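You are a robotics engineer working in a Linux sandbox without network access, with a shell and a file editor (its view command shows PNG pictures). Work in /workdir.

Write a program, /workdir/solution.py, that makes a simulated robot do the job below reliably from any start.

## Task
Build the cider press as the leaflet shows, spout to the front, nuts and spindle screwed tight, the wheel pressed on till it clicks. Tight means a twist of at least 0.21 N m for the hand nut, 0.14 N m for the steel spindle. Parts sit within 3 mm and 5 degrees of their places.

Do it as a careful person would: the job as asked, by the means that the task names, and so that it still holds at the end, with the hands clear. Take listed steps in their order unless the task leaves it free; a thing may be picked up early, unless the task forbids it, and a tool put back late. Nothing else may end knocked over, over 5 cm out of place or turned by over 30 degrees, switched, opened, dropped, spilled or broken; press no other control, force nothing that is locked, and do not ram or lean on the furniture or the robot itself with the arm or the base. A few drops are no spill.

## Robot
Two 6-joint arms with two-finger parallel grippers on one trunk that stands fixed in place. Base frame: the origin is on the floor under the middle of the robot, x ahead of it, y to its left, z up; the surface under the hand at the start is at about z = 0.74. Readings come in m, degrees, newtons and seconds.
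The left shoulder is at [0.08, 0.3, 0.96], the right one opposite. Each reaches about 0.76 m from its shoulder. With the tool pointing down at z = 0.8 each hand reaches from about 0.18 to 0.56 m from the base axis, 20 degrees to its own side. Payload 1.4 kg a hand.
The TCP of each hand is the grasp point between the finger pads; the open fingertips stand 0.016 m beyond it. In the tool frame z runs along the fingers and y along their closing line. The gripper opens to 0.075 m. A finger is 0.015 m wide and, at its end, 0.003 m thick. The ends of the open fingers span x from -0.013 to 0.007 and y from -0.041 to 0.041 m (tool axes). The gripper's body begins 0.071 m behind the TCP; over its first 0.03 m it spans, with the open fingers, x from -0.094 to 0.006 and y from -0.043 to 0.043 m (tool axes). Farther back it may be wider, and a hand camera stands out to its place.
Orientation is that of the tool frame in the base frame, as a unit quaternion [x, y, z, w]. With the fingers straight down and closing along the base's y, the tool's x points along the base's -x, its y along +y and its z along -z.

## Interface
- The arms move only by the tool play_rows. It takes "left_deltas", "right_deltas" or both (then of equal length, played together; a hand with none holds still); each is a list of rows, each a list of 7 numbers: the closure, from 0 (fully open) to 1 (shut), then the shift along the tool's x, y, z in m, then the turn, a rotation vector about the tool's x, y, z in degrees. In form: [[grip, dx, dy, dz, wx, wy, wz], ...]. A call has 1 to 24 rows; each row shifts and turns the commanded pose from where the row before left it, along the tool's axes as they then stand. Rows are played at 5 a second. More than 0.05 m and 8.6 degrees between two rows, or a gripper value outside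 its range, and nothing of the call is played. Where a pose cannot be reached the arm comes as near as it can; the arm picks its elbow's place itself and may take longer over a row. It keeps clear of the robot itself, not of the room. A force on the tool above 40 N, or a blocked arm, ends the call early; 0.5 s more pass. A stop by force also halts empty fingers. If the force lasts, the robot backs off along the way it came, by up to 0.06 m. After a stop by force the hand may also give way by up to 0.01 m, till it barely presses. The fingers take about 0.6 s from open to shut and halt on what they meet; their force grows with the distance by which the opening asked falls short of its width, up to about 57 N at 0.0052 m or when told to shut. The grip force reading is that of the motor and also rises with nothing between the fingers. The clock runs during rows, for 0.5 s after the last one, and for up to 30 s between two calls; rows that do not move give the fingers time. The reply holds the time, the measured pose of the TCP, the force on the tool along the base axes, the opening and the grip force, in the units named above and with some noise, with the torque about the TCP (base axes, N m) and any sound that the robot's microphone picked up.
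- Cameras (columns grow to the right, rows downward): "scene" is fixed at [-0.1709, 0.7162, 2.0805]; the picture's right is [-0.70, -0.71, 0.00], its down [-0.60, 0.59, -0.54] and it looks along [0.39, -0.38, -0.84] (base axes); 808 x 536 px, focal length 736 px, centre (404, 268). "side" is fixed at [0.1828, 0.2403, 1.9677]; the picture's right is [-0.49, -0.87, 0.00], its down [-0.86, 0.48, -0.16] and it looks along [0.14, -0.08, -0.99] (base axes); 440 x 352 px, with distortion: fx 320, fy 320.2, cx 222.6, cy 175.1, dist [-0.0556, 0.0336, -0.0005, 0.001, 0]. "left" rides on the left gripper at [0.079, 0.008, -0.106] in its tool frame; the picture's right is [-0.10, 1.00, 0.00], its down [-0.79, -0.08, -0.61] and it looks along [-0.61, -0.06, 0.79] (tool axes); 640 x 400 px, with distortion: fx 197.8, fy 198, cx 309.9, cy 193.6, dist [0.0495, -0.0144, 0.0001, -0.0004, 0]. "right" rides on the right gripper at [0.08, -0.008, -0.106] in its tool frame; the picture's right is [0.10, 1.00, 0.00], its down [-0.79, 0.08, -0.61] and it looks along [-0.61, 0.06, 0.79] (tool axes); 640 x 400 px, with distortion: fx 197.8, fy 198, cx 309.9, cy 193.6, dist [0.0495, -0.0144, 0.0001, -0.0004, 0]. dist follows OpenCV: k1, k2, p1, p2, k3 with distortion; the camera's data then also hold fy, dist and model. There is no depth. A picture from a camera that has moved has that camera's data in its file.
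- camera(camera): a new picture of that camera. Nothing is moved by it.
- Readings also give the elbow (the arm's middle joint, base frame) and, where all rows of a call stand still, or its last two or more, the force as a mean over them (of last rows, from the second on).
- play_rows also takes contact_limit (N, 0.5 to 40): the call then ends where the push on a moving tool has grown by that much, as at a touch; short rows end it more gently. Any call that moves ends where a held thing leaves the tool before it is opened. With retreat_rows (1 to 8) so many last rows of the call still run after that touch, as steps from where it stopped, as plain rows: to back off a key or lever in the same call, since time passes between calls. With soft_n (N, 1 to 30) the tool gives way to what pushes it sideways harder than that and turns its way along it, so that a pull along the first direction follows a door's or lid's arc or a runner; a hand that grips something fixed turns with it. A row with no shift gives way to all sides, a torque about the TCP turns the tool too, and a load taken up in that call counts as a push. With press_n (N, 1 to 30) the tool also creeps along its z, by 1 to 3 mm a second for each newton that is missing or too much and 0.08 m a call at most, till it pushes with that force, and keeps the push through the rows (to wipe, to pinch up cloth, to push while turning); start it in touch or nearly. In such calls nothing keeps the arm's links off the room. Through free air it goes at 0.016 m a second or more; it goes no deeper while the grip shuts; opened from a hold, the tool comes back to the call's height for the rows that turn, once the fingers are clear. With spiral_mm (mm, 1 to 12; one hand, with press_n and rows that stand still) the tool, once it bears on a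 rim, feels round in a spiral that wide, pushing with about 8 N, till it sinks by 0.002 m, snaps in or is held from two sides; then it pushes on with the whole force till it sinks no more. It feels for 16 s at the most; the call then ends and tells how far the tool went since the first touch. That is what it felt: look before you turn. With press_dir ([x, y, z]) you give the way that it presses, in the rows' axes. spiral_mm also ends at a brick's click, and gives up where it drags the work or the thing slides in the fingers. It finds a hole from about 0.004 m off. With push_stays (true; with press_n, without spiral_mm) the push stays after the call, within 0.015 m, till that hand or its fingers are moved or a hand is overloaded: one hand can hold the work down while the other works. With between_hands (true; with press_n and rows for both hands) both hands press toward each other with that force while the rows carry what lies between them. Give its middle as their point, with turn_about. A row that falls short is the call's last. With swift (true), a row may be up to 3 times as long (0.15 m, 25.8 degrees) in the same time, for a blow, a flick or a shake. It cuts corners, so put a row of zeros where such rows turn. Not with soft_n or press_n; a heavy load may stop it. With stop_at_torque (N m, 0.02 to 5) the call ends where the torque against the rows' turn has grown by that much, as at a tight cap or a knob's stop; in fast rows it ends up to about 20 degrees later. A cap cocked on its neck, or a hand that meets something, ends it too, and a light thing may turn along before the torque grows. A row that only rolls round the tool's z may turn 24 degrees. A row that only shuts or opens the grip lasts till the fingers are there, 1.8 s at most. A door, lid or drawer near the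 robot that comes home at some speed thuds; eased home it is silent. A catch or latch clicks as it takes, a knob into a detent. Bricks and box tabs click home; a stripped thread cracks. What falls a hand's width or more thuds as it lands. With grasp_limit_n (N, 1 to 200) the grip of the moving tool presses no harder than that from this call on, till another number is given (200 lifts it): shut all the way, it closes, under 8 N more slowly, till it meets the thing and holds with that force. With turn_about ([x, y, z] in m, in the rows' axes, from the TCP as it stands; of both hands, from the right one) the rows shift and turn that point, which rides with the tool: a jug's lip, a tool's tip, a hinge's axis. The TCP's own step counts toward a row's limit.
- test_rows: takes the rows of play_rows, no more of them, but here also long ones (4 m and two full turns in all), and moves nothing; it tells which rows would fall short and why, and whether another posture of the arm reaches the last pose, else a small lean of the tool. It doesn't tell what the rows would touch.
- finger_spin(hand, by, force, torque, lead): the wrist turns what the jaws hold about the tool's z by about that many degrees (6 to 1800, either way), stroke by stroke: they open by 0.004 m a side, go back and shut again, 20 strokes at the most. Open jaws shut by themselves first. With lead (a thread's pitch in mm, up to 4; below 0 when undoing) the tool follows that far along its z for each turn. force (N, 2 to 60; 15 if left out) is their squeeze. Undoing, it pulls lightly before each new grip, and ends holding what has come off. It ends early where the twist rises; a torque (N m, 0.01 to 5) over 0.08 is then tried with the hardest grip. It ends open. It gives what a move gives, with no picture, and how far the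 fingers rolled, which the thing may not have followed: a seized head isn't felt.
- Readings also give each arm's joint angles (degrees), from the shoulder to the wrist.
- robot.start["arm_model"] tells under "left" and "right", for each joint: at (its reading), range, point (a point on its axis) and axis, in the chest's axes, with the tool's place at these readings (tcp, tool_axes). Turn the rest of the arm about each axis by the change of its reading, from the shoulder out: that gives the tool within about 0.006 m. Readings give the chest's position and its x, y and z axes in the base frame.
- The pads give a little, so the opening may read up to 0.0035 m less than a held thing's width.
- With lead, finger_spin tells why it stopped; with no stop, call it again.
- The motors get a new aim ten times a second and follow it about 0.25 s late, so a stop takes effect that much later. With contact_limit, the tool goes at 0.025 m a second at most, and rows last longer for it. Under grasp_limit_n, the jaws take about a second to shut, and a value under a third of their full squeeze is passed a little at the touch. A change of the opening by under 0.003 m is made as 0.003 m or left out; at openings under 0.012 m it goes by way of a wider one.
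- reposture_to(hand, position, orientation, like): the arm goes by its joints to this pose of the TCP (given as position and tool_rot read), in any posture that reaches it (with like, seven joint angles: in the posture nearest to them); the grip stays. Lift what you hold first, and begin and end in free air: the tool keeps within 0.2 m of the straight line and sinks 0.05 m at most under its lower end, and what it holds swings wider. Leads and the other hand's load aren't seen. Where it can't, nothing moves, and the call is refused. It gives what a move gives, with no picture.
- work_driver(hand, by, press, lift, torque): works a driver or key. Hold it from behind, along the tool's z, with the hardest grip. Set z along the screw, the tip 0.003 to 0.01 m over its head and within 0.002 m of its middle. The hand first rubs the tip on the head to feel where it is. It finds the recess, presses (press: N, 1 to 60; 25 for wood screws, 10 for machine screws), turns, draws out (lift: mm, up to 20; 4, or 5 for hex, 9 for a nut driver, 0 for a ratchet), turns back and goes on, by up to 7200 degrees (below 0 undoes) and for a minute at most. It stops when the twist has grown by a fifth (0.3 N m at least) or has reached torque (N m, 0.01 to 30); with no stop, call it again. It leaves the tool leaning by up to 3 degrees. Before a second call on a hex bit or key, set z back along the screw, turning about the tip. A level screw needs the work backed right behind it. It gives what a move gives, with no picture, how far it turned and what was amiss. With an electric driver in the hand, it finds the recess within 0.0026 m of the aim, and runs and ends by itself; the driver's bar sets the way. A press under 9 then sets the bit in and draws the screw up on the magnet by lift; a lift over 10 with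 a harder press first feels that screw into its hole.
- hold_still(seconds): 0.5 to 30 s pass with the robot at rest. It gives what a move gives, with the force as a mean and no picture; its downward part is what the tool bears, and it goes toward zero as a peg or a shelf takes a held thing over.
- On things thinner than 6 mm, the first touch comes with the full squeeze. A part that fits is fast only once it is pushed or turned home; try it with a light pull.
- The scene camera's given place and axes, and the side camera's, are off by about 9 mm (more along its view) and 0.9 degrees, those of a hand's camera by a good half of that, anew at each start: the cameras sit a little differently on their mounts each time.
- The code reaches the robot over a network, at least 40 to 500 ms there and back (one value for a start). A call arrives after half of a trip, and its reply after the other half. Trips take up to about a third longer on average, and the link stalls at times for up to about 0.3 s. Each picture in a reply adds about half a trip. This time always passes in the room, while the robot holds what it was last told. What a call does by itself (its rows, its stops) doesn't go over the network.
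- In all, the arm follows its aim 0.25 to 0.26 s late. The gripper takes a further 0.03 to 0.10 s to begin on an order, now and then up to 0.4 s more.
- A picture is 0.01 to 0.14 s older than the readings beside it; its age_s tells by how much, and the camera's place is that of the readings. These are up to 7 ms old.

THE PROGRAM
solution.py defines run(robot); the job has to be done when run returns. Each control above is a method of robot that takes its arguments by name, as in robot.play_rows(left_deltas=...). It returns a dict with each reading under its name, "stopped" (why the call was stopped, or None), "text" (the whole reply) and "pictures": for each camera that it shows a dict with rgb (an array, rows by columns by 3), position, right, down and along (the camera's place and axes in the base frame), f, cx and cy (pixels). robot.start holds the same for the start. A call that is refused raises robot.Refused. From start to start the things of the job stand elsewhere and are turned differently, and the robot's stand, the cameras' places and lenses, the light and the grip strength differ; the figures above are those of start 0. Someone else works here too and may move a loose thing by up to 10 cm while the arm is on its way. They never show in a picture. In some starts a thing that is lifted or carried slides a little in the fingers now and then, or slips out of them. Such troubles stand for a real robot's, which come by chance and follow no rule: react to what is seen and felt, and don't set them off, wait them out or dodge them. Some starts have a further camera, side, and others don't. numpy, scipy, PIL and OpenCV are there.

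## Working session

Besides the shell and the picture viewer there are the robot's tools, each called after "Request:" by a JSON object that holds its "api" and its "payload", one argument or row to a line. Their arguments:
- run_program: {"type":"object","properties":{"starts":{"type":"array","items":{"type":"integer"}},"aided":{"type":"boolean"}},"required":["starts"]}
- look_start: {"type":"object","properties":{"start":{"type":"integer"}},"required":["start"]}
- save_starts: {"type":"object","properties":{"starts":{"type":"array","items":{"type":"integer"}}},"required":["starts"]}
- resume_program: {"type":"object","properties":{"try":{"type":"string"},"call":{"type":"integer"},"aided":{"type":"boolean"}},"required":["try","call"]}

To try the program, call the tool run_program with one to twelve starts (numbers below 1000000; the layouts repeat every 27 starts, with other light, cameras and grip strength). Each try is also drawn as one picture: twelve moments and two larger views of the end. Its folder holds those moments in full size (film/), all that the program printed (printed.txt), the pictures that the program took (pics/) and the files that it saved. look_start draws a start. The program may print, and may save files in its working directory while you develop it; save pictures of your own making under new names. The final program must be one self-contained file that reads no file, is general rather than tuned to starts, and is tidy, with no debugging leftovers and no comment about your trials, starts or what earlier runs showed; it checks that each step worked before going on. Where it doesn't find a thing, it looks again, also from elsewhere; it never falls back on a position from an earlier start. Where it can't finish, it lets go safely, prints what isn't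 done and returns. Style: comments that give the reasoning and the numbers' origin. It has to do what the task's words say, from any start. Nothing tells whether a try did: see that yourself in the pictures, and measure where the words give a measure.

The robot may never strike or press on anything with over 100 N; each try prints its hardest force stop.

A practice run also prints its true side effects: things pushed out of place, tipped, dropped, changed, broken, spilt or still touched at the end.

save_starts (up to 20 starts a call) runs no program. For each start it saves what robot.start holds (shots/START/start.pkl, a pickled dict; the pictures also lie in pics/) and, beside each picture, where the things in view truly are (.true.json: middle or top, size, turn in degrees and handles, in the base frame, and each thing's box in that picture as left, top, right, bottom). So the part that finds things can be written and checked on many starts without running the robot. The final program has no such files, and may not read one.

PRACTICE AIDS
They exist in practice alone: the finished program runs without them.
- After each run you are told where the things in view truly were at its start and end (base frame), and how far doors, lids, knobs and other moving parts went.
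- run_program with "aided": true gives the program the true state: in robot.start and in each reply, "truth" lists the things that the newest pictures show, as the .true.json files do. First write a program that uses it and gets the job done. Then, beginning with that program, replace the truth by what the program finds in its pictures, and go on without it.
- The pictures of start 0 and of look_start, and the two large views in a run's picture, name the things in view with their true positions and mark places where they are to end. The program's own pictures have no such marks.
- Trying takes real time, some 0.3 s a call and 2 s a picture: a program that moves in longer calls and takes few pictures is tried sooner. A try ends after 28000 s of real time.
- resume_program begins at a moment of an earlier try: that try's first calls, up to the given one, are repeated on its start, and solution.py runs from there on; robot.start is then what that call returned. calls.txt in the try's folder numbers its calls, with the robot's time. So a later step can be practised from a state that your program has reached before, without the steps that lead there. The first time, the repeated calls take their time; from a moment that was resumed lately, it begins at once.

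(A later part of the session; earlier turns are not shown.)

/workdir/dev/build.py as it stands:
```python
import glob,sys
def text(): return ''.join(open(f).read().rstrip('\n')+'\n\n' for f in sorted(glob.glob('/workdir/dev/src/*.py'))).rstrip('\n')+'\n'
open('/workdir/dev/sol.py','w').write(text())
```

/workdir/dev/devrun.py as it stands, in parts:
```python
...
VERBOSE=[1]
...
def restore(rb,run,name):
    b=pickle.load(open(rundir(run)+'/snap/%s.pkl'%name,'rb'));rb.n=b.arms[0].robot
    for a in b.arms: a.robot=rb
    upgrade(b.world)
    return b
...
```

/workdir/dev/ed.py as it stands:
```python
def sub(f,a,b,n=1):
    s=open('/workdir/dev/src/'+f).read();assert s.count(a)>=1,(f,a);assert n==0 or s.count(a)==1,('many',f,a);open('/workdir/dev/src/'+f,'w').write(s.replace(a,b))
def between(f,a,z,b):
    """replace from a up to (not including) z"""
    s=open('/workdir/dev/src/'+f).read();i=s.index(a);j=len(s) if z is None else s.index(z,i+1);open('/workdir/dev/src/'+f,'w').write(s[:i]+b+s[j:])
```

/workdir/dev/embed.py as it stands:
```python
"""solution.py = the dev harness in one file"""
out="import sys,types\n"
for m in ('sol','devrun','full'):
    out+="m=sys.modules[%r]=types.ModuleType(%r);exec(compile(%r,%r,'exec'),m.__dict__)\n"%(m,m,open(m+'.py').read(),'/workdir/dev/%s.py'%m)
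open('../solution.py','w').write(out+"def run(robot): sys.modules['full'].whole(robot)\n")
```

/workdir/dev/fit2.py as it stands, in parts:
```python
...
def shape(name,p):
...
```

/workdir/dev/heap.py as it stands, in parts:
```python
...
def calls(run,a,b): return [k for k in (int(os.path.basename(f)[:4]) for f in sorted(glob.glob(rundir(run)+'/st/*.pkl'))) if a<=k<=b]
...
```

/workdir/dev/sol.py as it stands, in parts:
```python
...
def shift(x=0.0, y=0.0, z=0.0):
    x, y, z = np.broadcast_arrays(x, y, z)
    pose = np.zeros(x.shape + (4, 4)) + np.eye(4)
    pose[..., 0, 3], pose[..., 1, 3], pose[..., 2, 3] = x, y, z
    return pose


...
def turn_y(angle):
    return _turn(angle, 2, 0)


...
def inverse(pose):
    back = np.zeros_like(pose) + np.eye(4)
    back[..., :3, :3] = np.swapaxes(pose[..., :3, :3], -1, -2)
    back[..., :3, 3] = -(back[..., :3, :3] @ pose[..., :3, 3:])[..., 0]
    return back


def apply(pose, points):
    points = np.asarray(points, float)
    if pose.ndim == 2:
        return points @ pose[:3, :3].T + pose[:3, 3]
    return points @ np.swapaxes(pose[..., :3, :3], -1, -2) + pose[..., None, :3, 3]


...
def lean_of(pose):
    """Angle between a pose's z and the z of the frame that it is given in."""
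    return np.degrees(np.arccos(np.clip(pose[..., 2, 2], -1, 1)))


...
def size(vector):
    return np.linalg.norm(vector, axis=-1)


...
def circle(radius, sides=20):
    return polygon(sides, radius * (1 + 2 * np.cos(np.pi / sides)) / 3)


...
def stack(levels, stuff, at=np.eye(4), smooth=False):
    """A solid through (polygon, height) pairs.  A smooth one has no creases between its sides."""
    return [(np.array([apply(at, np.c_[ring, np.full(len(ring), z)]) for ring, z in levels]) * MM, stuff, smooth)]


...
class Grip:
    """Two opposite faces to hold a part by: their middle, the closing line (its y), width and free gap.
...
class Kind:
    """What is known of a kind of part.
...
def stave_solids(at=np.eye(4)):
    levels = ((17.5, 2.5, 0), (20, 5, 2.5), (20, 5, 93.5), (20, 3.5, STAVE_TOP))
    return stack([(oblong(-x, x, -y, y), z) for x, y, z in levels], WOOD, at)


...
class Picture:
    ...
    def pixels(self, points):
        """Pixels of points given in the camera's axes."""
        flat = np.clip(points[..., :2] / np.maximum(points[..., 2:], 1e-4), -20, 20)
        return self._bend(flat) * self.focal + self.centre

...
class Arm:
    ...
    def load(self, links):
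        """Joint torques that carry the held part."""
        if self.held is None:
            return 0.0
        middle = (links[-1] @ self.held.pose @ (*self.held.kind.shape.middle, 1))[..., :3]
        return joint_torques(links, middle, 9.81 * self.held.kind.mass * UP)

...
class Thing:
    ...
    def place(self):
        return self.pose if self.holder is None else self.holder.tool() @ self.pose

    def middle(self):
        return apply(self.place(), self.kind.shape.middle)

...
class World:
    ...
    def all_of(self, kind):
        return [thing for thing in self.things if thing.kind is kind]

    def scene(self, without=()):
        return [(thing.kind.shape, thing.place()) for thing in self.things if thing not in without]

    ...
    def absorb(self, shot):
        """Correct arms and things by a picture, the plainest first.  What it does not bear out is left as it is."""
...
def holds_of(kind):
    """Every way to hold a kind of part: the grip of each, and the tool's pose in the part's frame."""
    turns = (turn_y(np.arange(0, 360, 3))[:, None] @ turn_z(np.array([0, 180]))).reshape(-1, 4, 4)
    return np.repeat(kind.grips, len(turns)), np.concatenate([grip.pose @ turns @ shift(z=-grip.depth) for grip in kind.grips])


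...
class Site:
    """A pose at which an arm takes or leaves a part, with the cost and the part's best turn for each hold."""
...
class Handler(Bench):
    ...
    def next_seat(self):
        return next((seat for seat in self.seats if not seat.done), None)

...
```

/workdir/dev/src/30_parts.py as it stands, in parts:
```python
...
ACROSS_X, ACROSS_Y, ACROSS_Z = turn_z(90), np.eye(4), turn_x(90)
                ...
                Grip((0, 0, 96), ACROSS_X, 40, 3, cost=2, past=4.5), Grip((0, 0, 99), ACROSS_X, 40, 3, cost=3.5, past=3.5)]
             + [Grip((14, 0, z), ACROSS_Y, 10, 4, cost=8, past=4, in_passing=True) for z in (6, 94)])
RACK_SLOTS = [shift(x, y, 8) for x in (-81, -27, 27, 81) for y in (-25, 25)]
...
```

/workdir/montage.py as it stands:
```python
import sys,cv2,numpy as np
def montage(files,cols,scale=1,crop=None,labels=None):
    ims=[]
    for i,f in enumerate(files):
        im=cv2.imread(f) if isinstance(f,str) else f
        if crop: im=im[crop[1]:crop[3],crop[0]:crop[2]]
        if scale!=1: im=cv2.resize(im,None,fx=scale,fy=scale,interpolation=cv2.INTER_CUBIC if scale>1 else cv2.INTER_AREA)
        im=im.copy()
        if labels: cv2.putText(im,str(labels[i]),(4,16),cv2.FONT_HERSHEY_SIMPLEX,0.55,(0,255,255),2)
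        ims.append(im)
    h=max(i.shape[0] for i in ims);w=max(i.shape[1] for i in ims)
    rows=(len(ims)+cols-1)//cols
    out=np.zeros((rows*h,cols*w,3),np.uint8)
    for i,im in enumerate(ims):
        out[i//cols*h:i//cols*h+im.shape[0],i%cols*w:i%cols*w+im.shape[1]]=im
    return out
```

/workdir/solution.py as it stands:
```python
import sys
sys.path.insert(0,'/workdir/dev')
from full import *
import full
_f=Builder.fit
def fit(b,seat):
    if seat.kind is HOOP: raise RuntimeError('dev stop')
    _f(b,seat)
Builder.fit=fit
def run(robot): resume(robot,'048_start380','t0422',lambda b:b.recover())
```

```bash
cd /workdir/dev; cat > t66.py <<'E'
from heap import *
VERBOSE[0]=0
class D: pass
b=restore(D(),'049_start380','t0484');th=[t for t in b.world.all_of(STAVE) if not t.seated][0];seat=b.next_seat()
print(th.pose.round(2),th.middle()*1e3);q=np.load('../tmp/q380.npy');print(apply(q,STAVE.shape.middle)*1e3)
G=[(x,z,gap,past) for x in (14,17) for z in (3,6,94,97) for gap,past in ((4,4),(3,3))]
K=Kind('s',stave_solids(),2,mass=.025,rise=32,grips=[Grip((x,0,z),ACROSS_Y,10,gap,past=past) for x,z,gap,past in G])
last=b.seats[8].thing
for pose,wo in ((th.pose,[th]),(th.pose,[th,last]),(q,[th])):
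  print()
  for a in b.arms:
    s=Site(a,K,pose,K.rise,b.world.scene(wo));grips,holds=holds_of(K)
    print(a.hand,[(G[k],round(float(s.cost[grips==g].min()),1)) for k,g in enumerate(K.grips) if np.isfinite(s.cost[grips==g].min())])
E
python t66.py
```

```text
[[ 0.   -0.02 -1.    0.62]
 [-0.42  0.91 -0.02  0.2 ]
 [ 0.91  0.42 -0.01  0.78]
 [ 0.    0.    0.    1.  ]] [573.67 194.56 782.07]
[573.49 193.72 782.04]

left [((14, 97, 4, 4), 9.5), ((14, 97, 3, 3), 8.0), ((17, 94, 4, 4), 7.4), ((17, 94, 3, 3), 5.5), ((17, 97, 4, 4), 4.8), ((17, 97, 3, 3), 3.4)]
right [((14, 97, 4, 4), 9.8), ((14, 97, 3, 3), 8.2), ((17, 94, 4, 4), 7.6), ((17, 94, 3, 3), 5.7), ((17, 97, 4, 4), 5.0), ((17, 97, 3, 3), 3.6)]

left [((14, 94, 4, 4), 9.1), ((14, 94, 3, 3), 6.5), ((14, 97, 4, 4), 7.3), ((14, 97, 3, 3), 8.0), ((17, 94, 4, 4), 7.4), ((17, 94, 3, 3), 5.0), ((17, 97, 4, 4), 4.8), ((17, 97, 3, 3), 3.4)]
right [((14, 94, 4, 4), 9.7), ((14, 94, 3, 3), 7.1), ((14, 97, 4, 4), 7.8), ((14, 97, 3, 3), 8.2), ((17, 94, 4, 4), 7.6), ((17, 94, 3, 3), 5.5), ((17, 97, 4, 4), 5.0), ((17, 97, 3, 3), 3.6)]

left [((14, 3, 4, 4), 2.5), ((14, 3, 3, 3), 2.2), ((14, 6, 4, 4), 4.6), ((14, 6, 3, 3), 2.3), ((17, 3, 4, 4), 1.6), ((17, 3, 3, 3), 1.4), ((17, 6, 4, 4), 2.5), ((17, 6, 3, 3), 1.8)]
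right [((14, 3, 4, 4), 2.8), ((14, 3, 3, 3), 2.5), ((14, 6, 4, 4), 5.1), ((14, 6, 3, 3), 2.6), ((17, 3, 4, 4), 1.8), ((17, 3, 3, 3), 1.6), ((17, 6, 4, 4), 2.8), ((17, 6, 3, 3), 2.0)]
```

```bash
cd /workdir/dev; cat > t67.py <<'E'
from heap import *
from montage import montage
VERBOSE[0]=0
def crop(w,s,th,flip=False):
    s.aim();P=th.place()@(shift(z=.1)@turn_y(180) if flip else np.eye(4))
    # rectified view of the face that looks to the camera
    side=np.sign(apply(inverse(P),s.picture.pose[:3,3])[1])
    z,x=np.meshgrid(np.arange(-10,110,.25),np.arange(-30,30,.25))
    pts=np.stack([x,0*x+3.5*side,z],-1)*MM
    pix=s.picture.pixels(apply(inverse(s.picture.pose)@P,pts.reshape(-1,3))).reshape(*x.shape,2)
    im=cv2.remap(s.picture.rgb,pix.astype(np.float32),None,cv2.INTER_CUBIC)[...,::-1].copy()
    for xx in (-20,20):
        for zz in (0,100): cv2.circle(im,((zz+10)*4,(xx+30)*4),1,(0,255,0),-1)
    return im,size(s.picture.pose[:3,3]-th.middle())
if __name__=='__main__':
  ims=[];labs=[]
  for run,ns in (('049_start380',[451]),('037_start177',calls('037_start177',672,700)),('048_start391',[179,185])):
    for n in ns:
        try: w,s=load(run,n)
        except Exception as e: print(run,n,e);continue
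        w.absorb(s);th=min([t for t in w.all_of(STAVE)],key=lambda t:t.seated+size(t.middle()-s.picture.pose[:3,3])-abs(lean_of(t.place()))/90)
        im,d=crop(w,s,th);ims.append(im);labs.append('%s %d %.2f'%(run[-3:],n,d))
  cv2.imwrite('../tmp/a.png',montage(ims,3,labels=labs))
E
python t67.py
```

```text
(no output)
```

View /workdir/tmp/a.png

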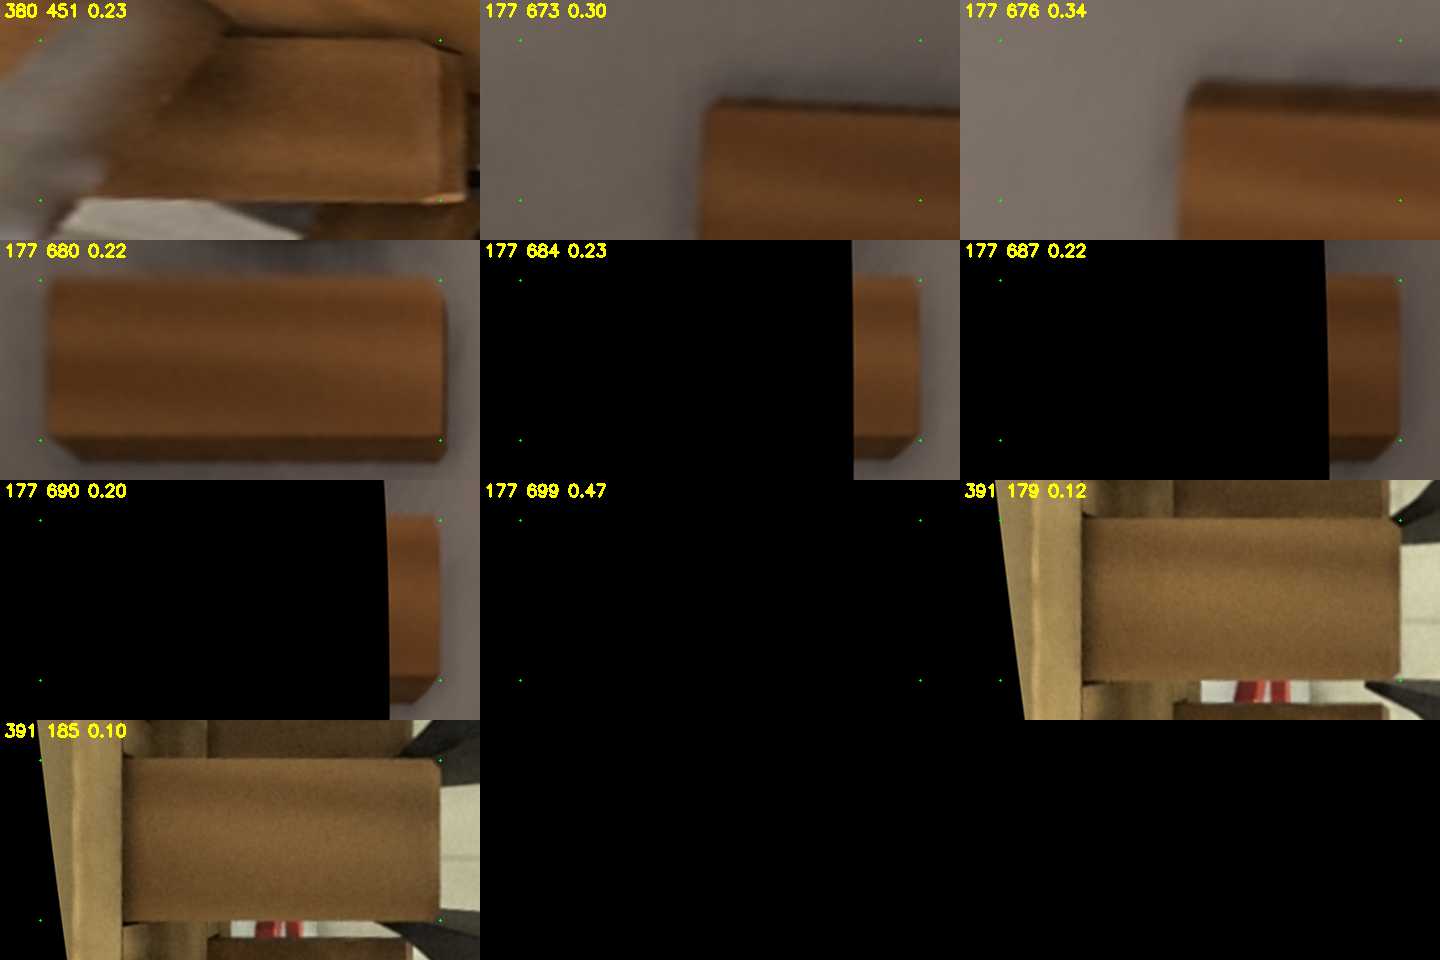

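```bash
cd /workdir/dev; python - <<'E'
from ed import *
sub('30_parts.py','''[Grip((14, 0, z), ACROSS_Y, 10, 4, cost=8, past=4, in_passing=True) for z in (6, 94)]''','''[Grip((17, 0, z), ACROSS_Y, 10, 3.5, cost=8, past=4, in_passing=True) for z in (3, 97)]''')
E
python build.py
```

```text
(no output)
```

Request:
{"api": "resume_program", "payload": {
  "try": "048_start380",
  "call": 422
}}

```text
start 380: the program ran to its end; ended at 1253 s after 171 calls; force stops 0; side effects: none; picture: runs/050_start380/film.png
truly, at the start (base frame, m): juice pan middle [0.492, 0.421, 0.752], turned 180.0 degrees; slotted ring middle [0.694, 0.365, 0.75], turned -13.0 degrees; oak stave middle [0.4, -0.107, 0.798], turned -92.0 degrees; oak stave middle [0.398, -0.161, 0.798], turned -92.0 degrees; oak stave middle [0.396, -0.215, 0.798], turned -92.0 degrees; oak stave middle [0.394, -0.269, 0.798], turned -92.0 degrees; oak stave middle [0.45, -0.109, 0.798], turned -92.0 degrees; oak stave middle [0.448, -0.163, 0.798], turned -92.0 degrees; oak stave middle [0.446, -0.217, 0.798], turned -92.0 degrees; oak stave middle [0.444, -0.271, 0.798], turned -92.0 degrees; top hoop middle [0.658, -0.183, 0.749], turned 154.0 degrees; wooden ram middle [0.558, -0.377, 0.798], turned -176.0 degrees; cross beam middle [0.424, 0.081, 0.751], turned -87.0 degrees; hand nut middle [0.448, 0.58, 0.749], turned -69.0 degrees; hand nut middle [0.402, 0.27, 0.749], turned -82.0 degrees; steel spindle middle [0.392, -0.368, 0.751], turned -164.0 degrees
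truly, at the end (base frame, m): juice pan middle [0.578, 0.101, 0.774], turned -91.0 degrees; slotted ring middle [0.595, 0.1, 0.776], turned -45.0 degrees; oak stave middle [0.638, 0.142, 0.82], turned -45.0 degrees; oak stave middle [0.596, 0.16, 0.82], turned 0.0 degrees; oak stave middle [0.637, 0.057, 0.82], turned -136.0 degrees; oak stave middle [0.535, 0.1, 0.82], turned -90.0 degrees; oak stave middle [0.553, 0.058, 0.82], turned -46.0 degrees; oak stave middle [0.655, 0.099, 0.82], turned -91.0 degrees; oak stave middle [0.595, 0.04, 0.82], turned 0.0 degrees; oak stave middle [0.553, 0.142, 0.82], turned -135.0 degrees; top hoop middle [0.658, -0.183, 0.749], turned 154.0 degrees; wooden ram middle [0.558, -0.377, 0.798], turned -176.0 degrees; cross beam middle [0.424, 0.081, 0.751], turned -87.0 degrees; hand nut middle [0.448, 0.58, 0.749], turned -69.0 degrees; hand nut middle [0.402, 0.27, 0.749], turned -82.0 degrees; steel spindle middle [0.392, -0.368, 0.751], turned -164.0 degrees
    if seat.kind is HOOP: raise RuntimeError('dev stop') | RuntimeError: dev stop | RESULT done 10 failures [(1, 'ring', 1), (8, 'stave', 1)] time 292 wait 259 robot 1253 calls 593 rss 289
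```

```bash
cd /workdir; awk '/-- fit 9/{f=1} f' runs/050_start380/log.txt | cut -c1-170 | head -90
```

```text
-- fit 9 stave call 483 t 1043.8
    direct stave inf 483  F [0.5 0.1 0.2] w75.1   
    by_hand 14.5 483  F [0.5 0.1 0.2] w75.1   
    by_stopover inf 483  F [0.5 0.1 0.2] w75.1   
    take stave left grip 8 tilt 118 at [0.57 0.19 0.78] None
  #489 l cam 0.4mm 0.23° (0.2s) bas95/185
  #493 l cam 0.9mm 0.14° (0.2s) bas98/153
  #495 l cam 0.5mm 0.16° (0.2s) bas91/135
  #501 l cam 2.1mm 0.14° (0.2s) bas96/200 sta*77/35
    take stave right grip 0 tilt 67 at [ 0.47 -0.06  0.99] None
  #505 r cam 1.0mm 0.29° (0.2s) bas96/113 sta*99/124
  #507 r cam 1.4mm 0.33° (0.2s) bas98/111 sta*97/136
  #511 r cam 0.5mm 0.24° (0.2s) bas93/108 sta*98/148
  #523 r cam 0.8mm 0.21° (0.2s) bas94/257 sta*80/65
  #528 r cam 0.6mm 0.17° (0.2s) bas94/261 sta*78/62
    hover 528 [-1.9 0.2 19.1 | 0.2 2.5 -0.0] F [ 0.1 -0.4  0. ] w9.0 m78/62  
    down 529 [-2.3 -1.3 15.6 | 0.1 2.9 -0.2] F [ 0.4 -0.6  0.1] w9.0 m78/62  
    down 530 [0.7 -0.4 12.5 | -0.1 2.0 0.2] F [ 0.5 -0.3  0.6] w9.0 m78/62  
    down 531 [-1.0 1.3 6.1 | -0.1 -0.1 0.3] F [-0.1 -0.9  0.7] w9.0 m78/62  
  #532 r cam 1.5mm 0.12° (0.2s) bas93/248 sta*80/52
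    look 532 [0.5 0.3 6.1 | -0.0 -0.2 0.3] F [-0.1 -0.9  0.7] w9.0 m80/52  
  #535 r cam 1.9mm 0.25° (0.2s) bas94/261
    left 535 [-0.1 0.4 0.1 | 0.2 0.1 0.2] F [-0.6 -0.2 -0.6] w24.1 m100/41  
  #541 l cam 0.4mm 0.10° (0.2s) bas89/104
  #545 l cam 1.7mm 0.24° (0.2s) bas96/65
    drift pan [ 1.78 -1.77  0.  ] 545  F [ 0.6  0.  -0.2] w75.1 m83/174  
  #548 l cam 1.3mm 0.29° (0.2s) bas98/197
  #550 l cam 0.5mm 0.06° (0.2s) bas99/186
  #553 l cam 0.9mm 0.25° (0.2s) bas99/176
    drag left tilt 30 cost 0.2 554  F [-1.2 -0.3 -0.2] w25.8   
  #556 l cam 0.6mm 0.31° (0.2s) bas99/176
    pull 0.0 [ 1.98 -1.45  0.  ] 556  F [ 1.7 -1.7 -0.9] w25.8 m78/61  
  #558 l cam 0.0mm 0.04° (0.1s) bas100/176
    pull 0.2 [ 1.56 -0.99  0.  ] 558  F [ 1.7 -2.6  0.6] w25.8 m73/64  
  #561 l cam 0.3mm 0.03° (0.1s) bas100/174
    pull 0.6 [ 1.67 -1.24  0.  ] 561  F [ 2.1 -1.7 -1. ] w25.8 m80/65  
  #565 l cam 0.2mm 0.05° (0.1s) bas100/173
    pull 1.2 [ 1.2  -1.15  0.  ] 565  F [ 2.9 -1.8 -0.1] w25.8 m76/65  
  #568 l cam 0.1mm 0.03° (0.2s) bas100/172
    pull 1.6 [ 1.34 -1.05  0.  ] 568  F [ 3.1 -3.7  0.1] w25.8 m84/70  
  #570 l cam 0.4mm 0.03° (0.2s) bas100/172
    pull 1.8 [ 0.95 -0.8   0.  ] 570  F [ 2.3 -2.7  0. ] w25.8 m80/62  
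  #574 l cam 0.3mm 0.02° (0.2s) bas100/172
    pull 2.4 [ 0.88 -0.75  0.  ] 574  F [ 2.5 -1.8  0.2] w25.8 m79/59  
  #577 l cam 0.2mm 0.09° (0.2s) bas99/172
    pull 2.8 [ 0.51 -0.21  0.  ] 577  F [ 2.2 -2.7 -1.4] w25.8 m81/66  
  #581 l cam 0.3mm 0.08° (0.1s) bas100/171
    pull 3.4 [0.07 0.08 0.  ] 581  F [ 2.7 -3.4  0.1] w25.8 m77/63  
  #587 l cam 0.7mm 0.11° (0.2s) bas96/97
  #590 l cam 1.1mm 0.22° (0.2s) bas96/89 sta43/76
    drift pan [-0.17  0.    0.  ] 590  F [ 0.9 -0.9  0.5] w74.8 m81/168  
++ done 9 stave fails 0 at [-0.1 -60.2 29.4 | -0.0 -0.8 -0.3] truth None
== snap s09 call 590 t 1243.0
Traceback (most recent call last):
  File "/workdir/dev/full.py", line 38, in go_on
    try: b.build();print('BUILT')
         ~~~~~~~^^
  File "/workdir/dev/sol.py", line 2840, in build
    self.fit(seat := self.next_seat())
    ~~~~~~~~^^^^^^^^^^^^^^^^^^^^^^^^^^
  File "solution.py", line 7, in fit
    if seat.kind is HOOP: raise RuntimeError('dev stop')
                          ^^^^^^^^^^^^^^^^^^^^^^^^^^^^^^
RuntimeError: dev stop
RESULT done 10 failures [(1, 'ring', 1), (8, 'stave', 1)] time 292 wait 259 robot 1253 calls 593
```

```bash
cd /workdir; grep "^++ done" runs/040_start191/log.txt | cut -c1-150; python - <<'E'
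import json,glob
for f in glob.glob('/workdir/runs/040_start191/pics/000*true.json')[:1]+glob.glob('/workdir/shots/2/pics/*true.json')[:1]:
    d=json.load(open(f));print(f,[(t['name'],t['centre']) for t in (d if isinstance(d,list) else d.get('things',d))][:3])
E
grep "^++ done" runs/048_start380/log.txt | cut -c1-150
```

```text
++ done 0 pan fails 0 at [-1.6 0.5 22.0 | 0.2 0.1 0.4] truth ([577, 101, 774], -90.0)
++ done 1 ring fails 0 at [-0.1 0.8 25.8 | 0.1 0.1 0.2] truth ([595, 101, 776], -90.0)
++ done 2 stave fails 0 at [43.4 -40.1 29.4 | 0.9 0.1 45.6] truth ([637, 60, 820], -134.0)
++ done 3 stave fails 0 at [61.1 2.2 29.8 | -0.0 -0.1 90.5] truth ([654, 102, 820], -89.0)
++ done 4 stave fails 0 at [-1.5 61.8 29.1 | -1.7 -0.1 -179.1] truth ([594, 162, 820], 1.0)
++ done 5 stave fails 0 at [39.1 44.7 29.3 | -2.3 0.8 136.0] truth ([633, 145, 820], -43.0)
++ done 6 stave fails 0 at [-62.1 -0.2 29.6 | 1.4 1.0 -88.5] truth ([533, 99, 820], -88.0)
++ done 7 stave fails 0 at [-42.8 -42.8 29.3 | 0.4 0.9 -42.9] truth ([552, 57, 820], -43.0)
++ done 8 stave fails 0 at [-46.8 40.9 29.6 | -0.2 -0.7 -132.5] truth ([547, 140, 820], -133.0)
++ done 9 stave fails 0 at [-1.0 -59.9 29.3 | 0.3 0.7 2.0] truth ([593, 40, 820], -178.0)
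++ done 10 hoop fails 1 at [0.2 -0.5 117.7 | 0.1 -0.0 1.7] truth ([595, 99, 867], -133.0)
++ done 11 ram fails 0 at [-0.5 0.7 34.3 | -0.0 -0.3 1.5] truth ([593, 100, 832], -160.0)
++ done 12 beam fails 1 at [-0.0 0.0 165.3 | 0.0 -0.0 90.1] truth ([594, 100, 916], 90.0)
++ done 13 nut fails 0 at [0.2 -122.1 187.4 | -0.8 -0.1 -102.9] truth ([595, -22, 936], -168.0)
++ done 14 nut fails 0 at [0.6 122.1 187.5 | -0.3 0.2 -1.3] truth ([595, 222, 936], -68.0)
++ done 15 spindle fails 0 at [-1.5 -0.8 151.7 | 2.0 2.2 176.6] truth ([594, 100, 930], -180.0)
++ done 16 wheel fails 0 at [-1.0 0.2 217.5 | -0.6 -0.2 -30.5] truth None
/workdir/shots/2/pics/000_side.true.json [('juice pan', [0.492, 0.421, 0.752]), ('slotted ring', [0.694, 0.365, 0.75]), ('oak stave', [0.4, -0.107, 0.798])]
++ done 0 pan fails 0 at [-0.8 0.3 22.0 | -0.0 0.1 -0.1] truth None
++ done 1 ring fails 1 at [-0.6 -0.8 26.0 | 0.1 0.2 -0.1] truth None
++ done 2 stave fails 0 at [44.0 -43.2 29.9 | -0.1 -0.1 45.0] truth None
++ done 3 stave fails 0 at [62.7 -1.6 29.9 | -0.1 -0.1 90.0] truth None
++ done 4 stave fails 0 at [43.6 41.4 29.7 | 1.0 -0.6 135.2] truth None
++ done 5 stave fails 0 at [2.4 59.6 29.3 | -2.2 0.1 179.9] truth None
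++ done 6 stave fails 0 at [-57.9 -1.3 29.4 | 0.9 0.5 -90.6] truth None
++ done 7 stave fails 0 at [-39.6 -44.3 29.0 | 0.9 1.0 -44.6] truth None
```

```bash
cd /workdir/dev; python build.py; python final.py ../tmp/final_check.py; python embed.py; rm -rf src_051; cp -r src src_051; cd ..; df -h /workdir | tail -1; du -sh runs
```

```text
unused local find share 1923
longest 132 lines 2854 over 130: [663, 1492, 2109, 2420]
['run = np.abs(change * np.cumprod(ways[::-1] == ways[-1], 0)[::-1]).sum(0)', 'went = (run > 1) | ((self.joints - start) * ways[-1] > 0.12) & (len(stops) == 1)', '# A grip of 25 N slips at about 0.5 N m, so a stroke that runs into the seat does no harm.', 'print(f"The {kind.name} stays {size(self.drift(seat.thing)) / MM:.1f} mm off the axis.")', 'print(f"While fitting the {seat.kind.name}: {trouble}.")', 'def run(robot):', 'print("The cider press is built.")', 'print(f"Given up: {trouble}.  Not done: {\', \'.join(left) or \'all of it\'}.")']
/dev/vda        252G   17G   65G  21% /
15G	runs
```

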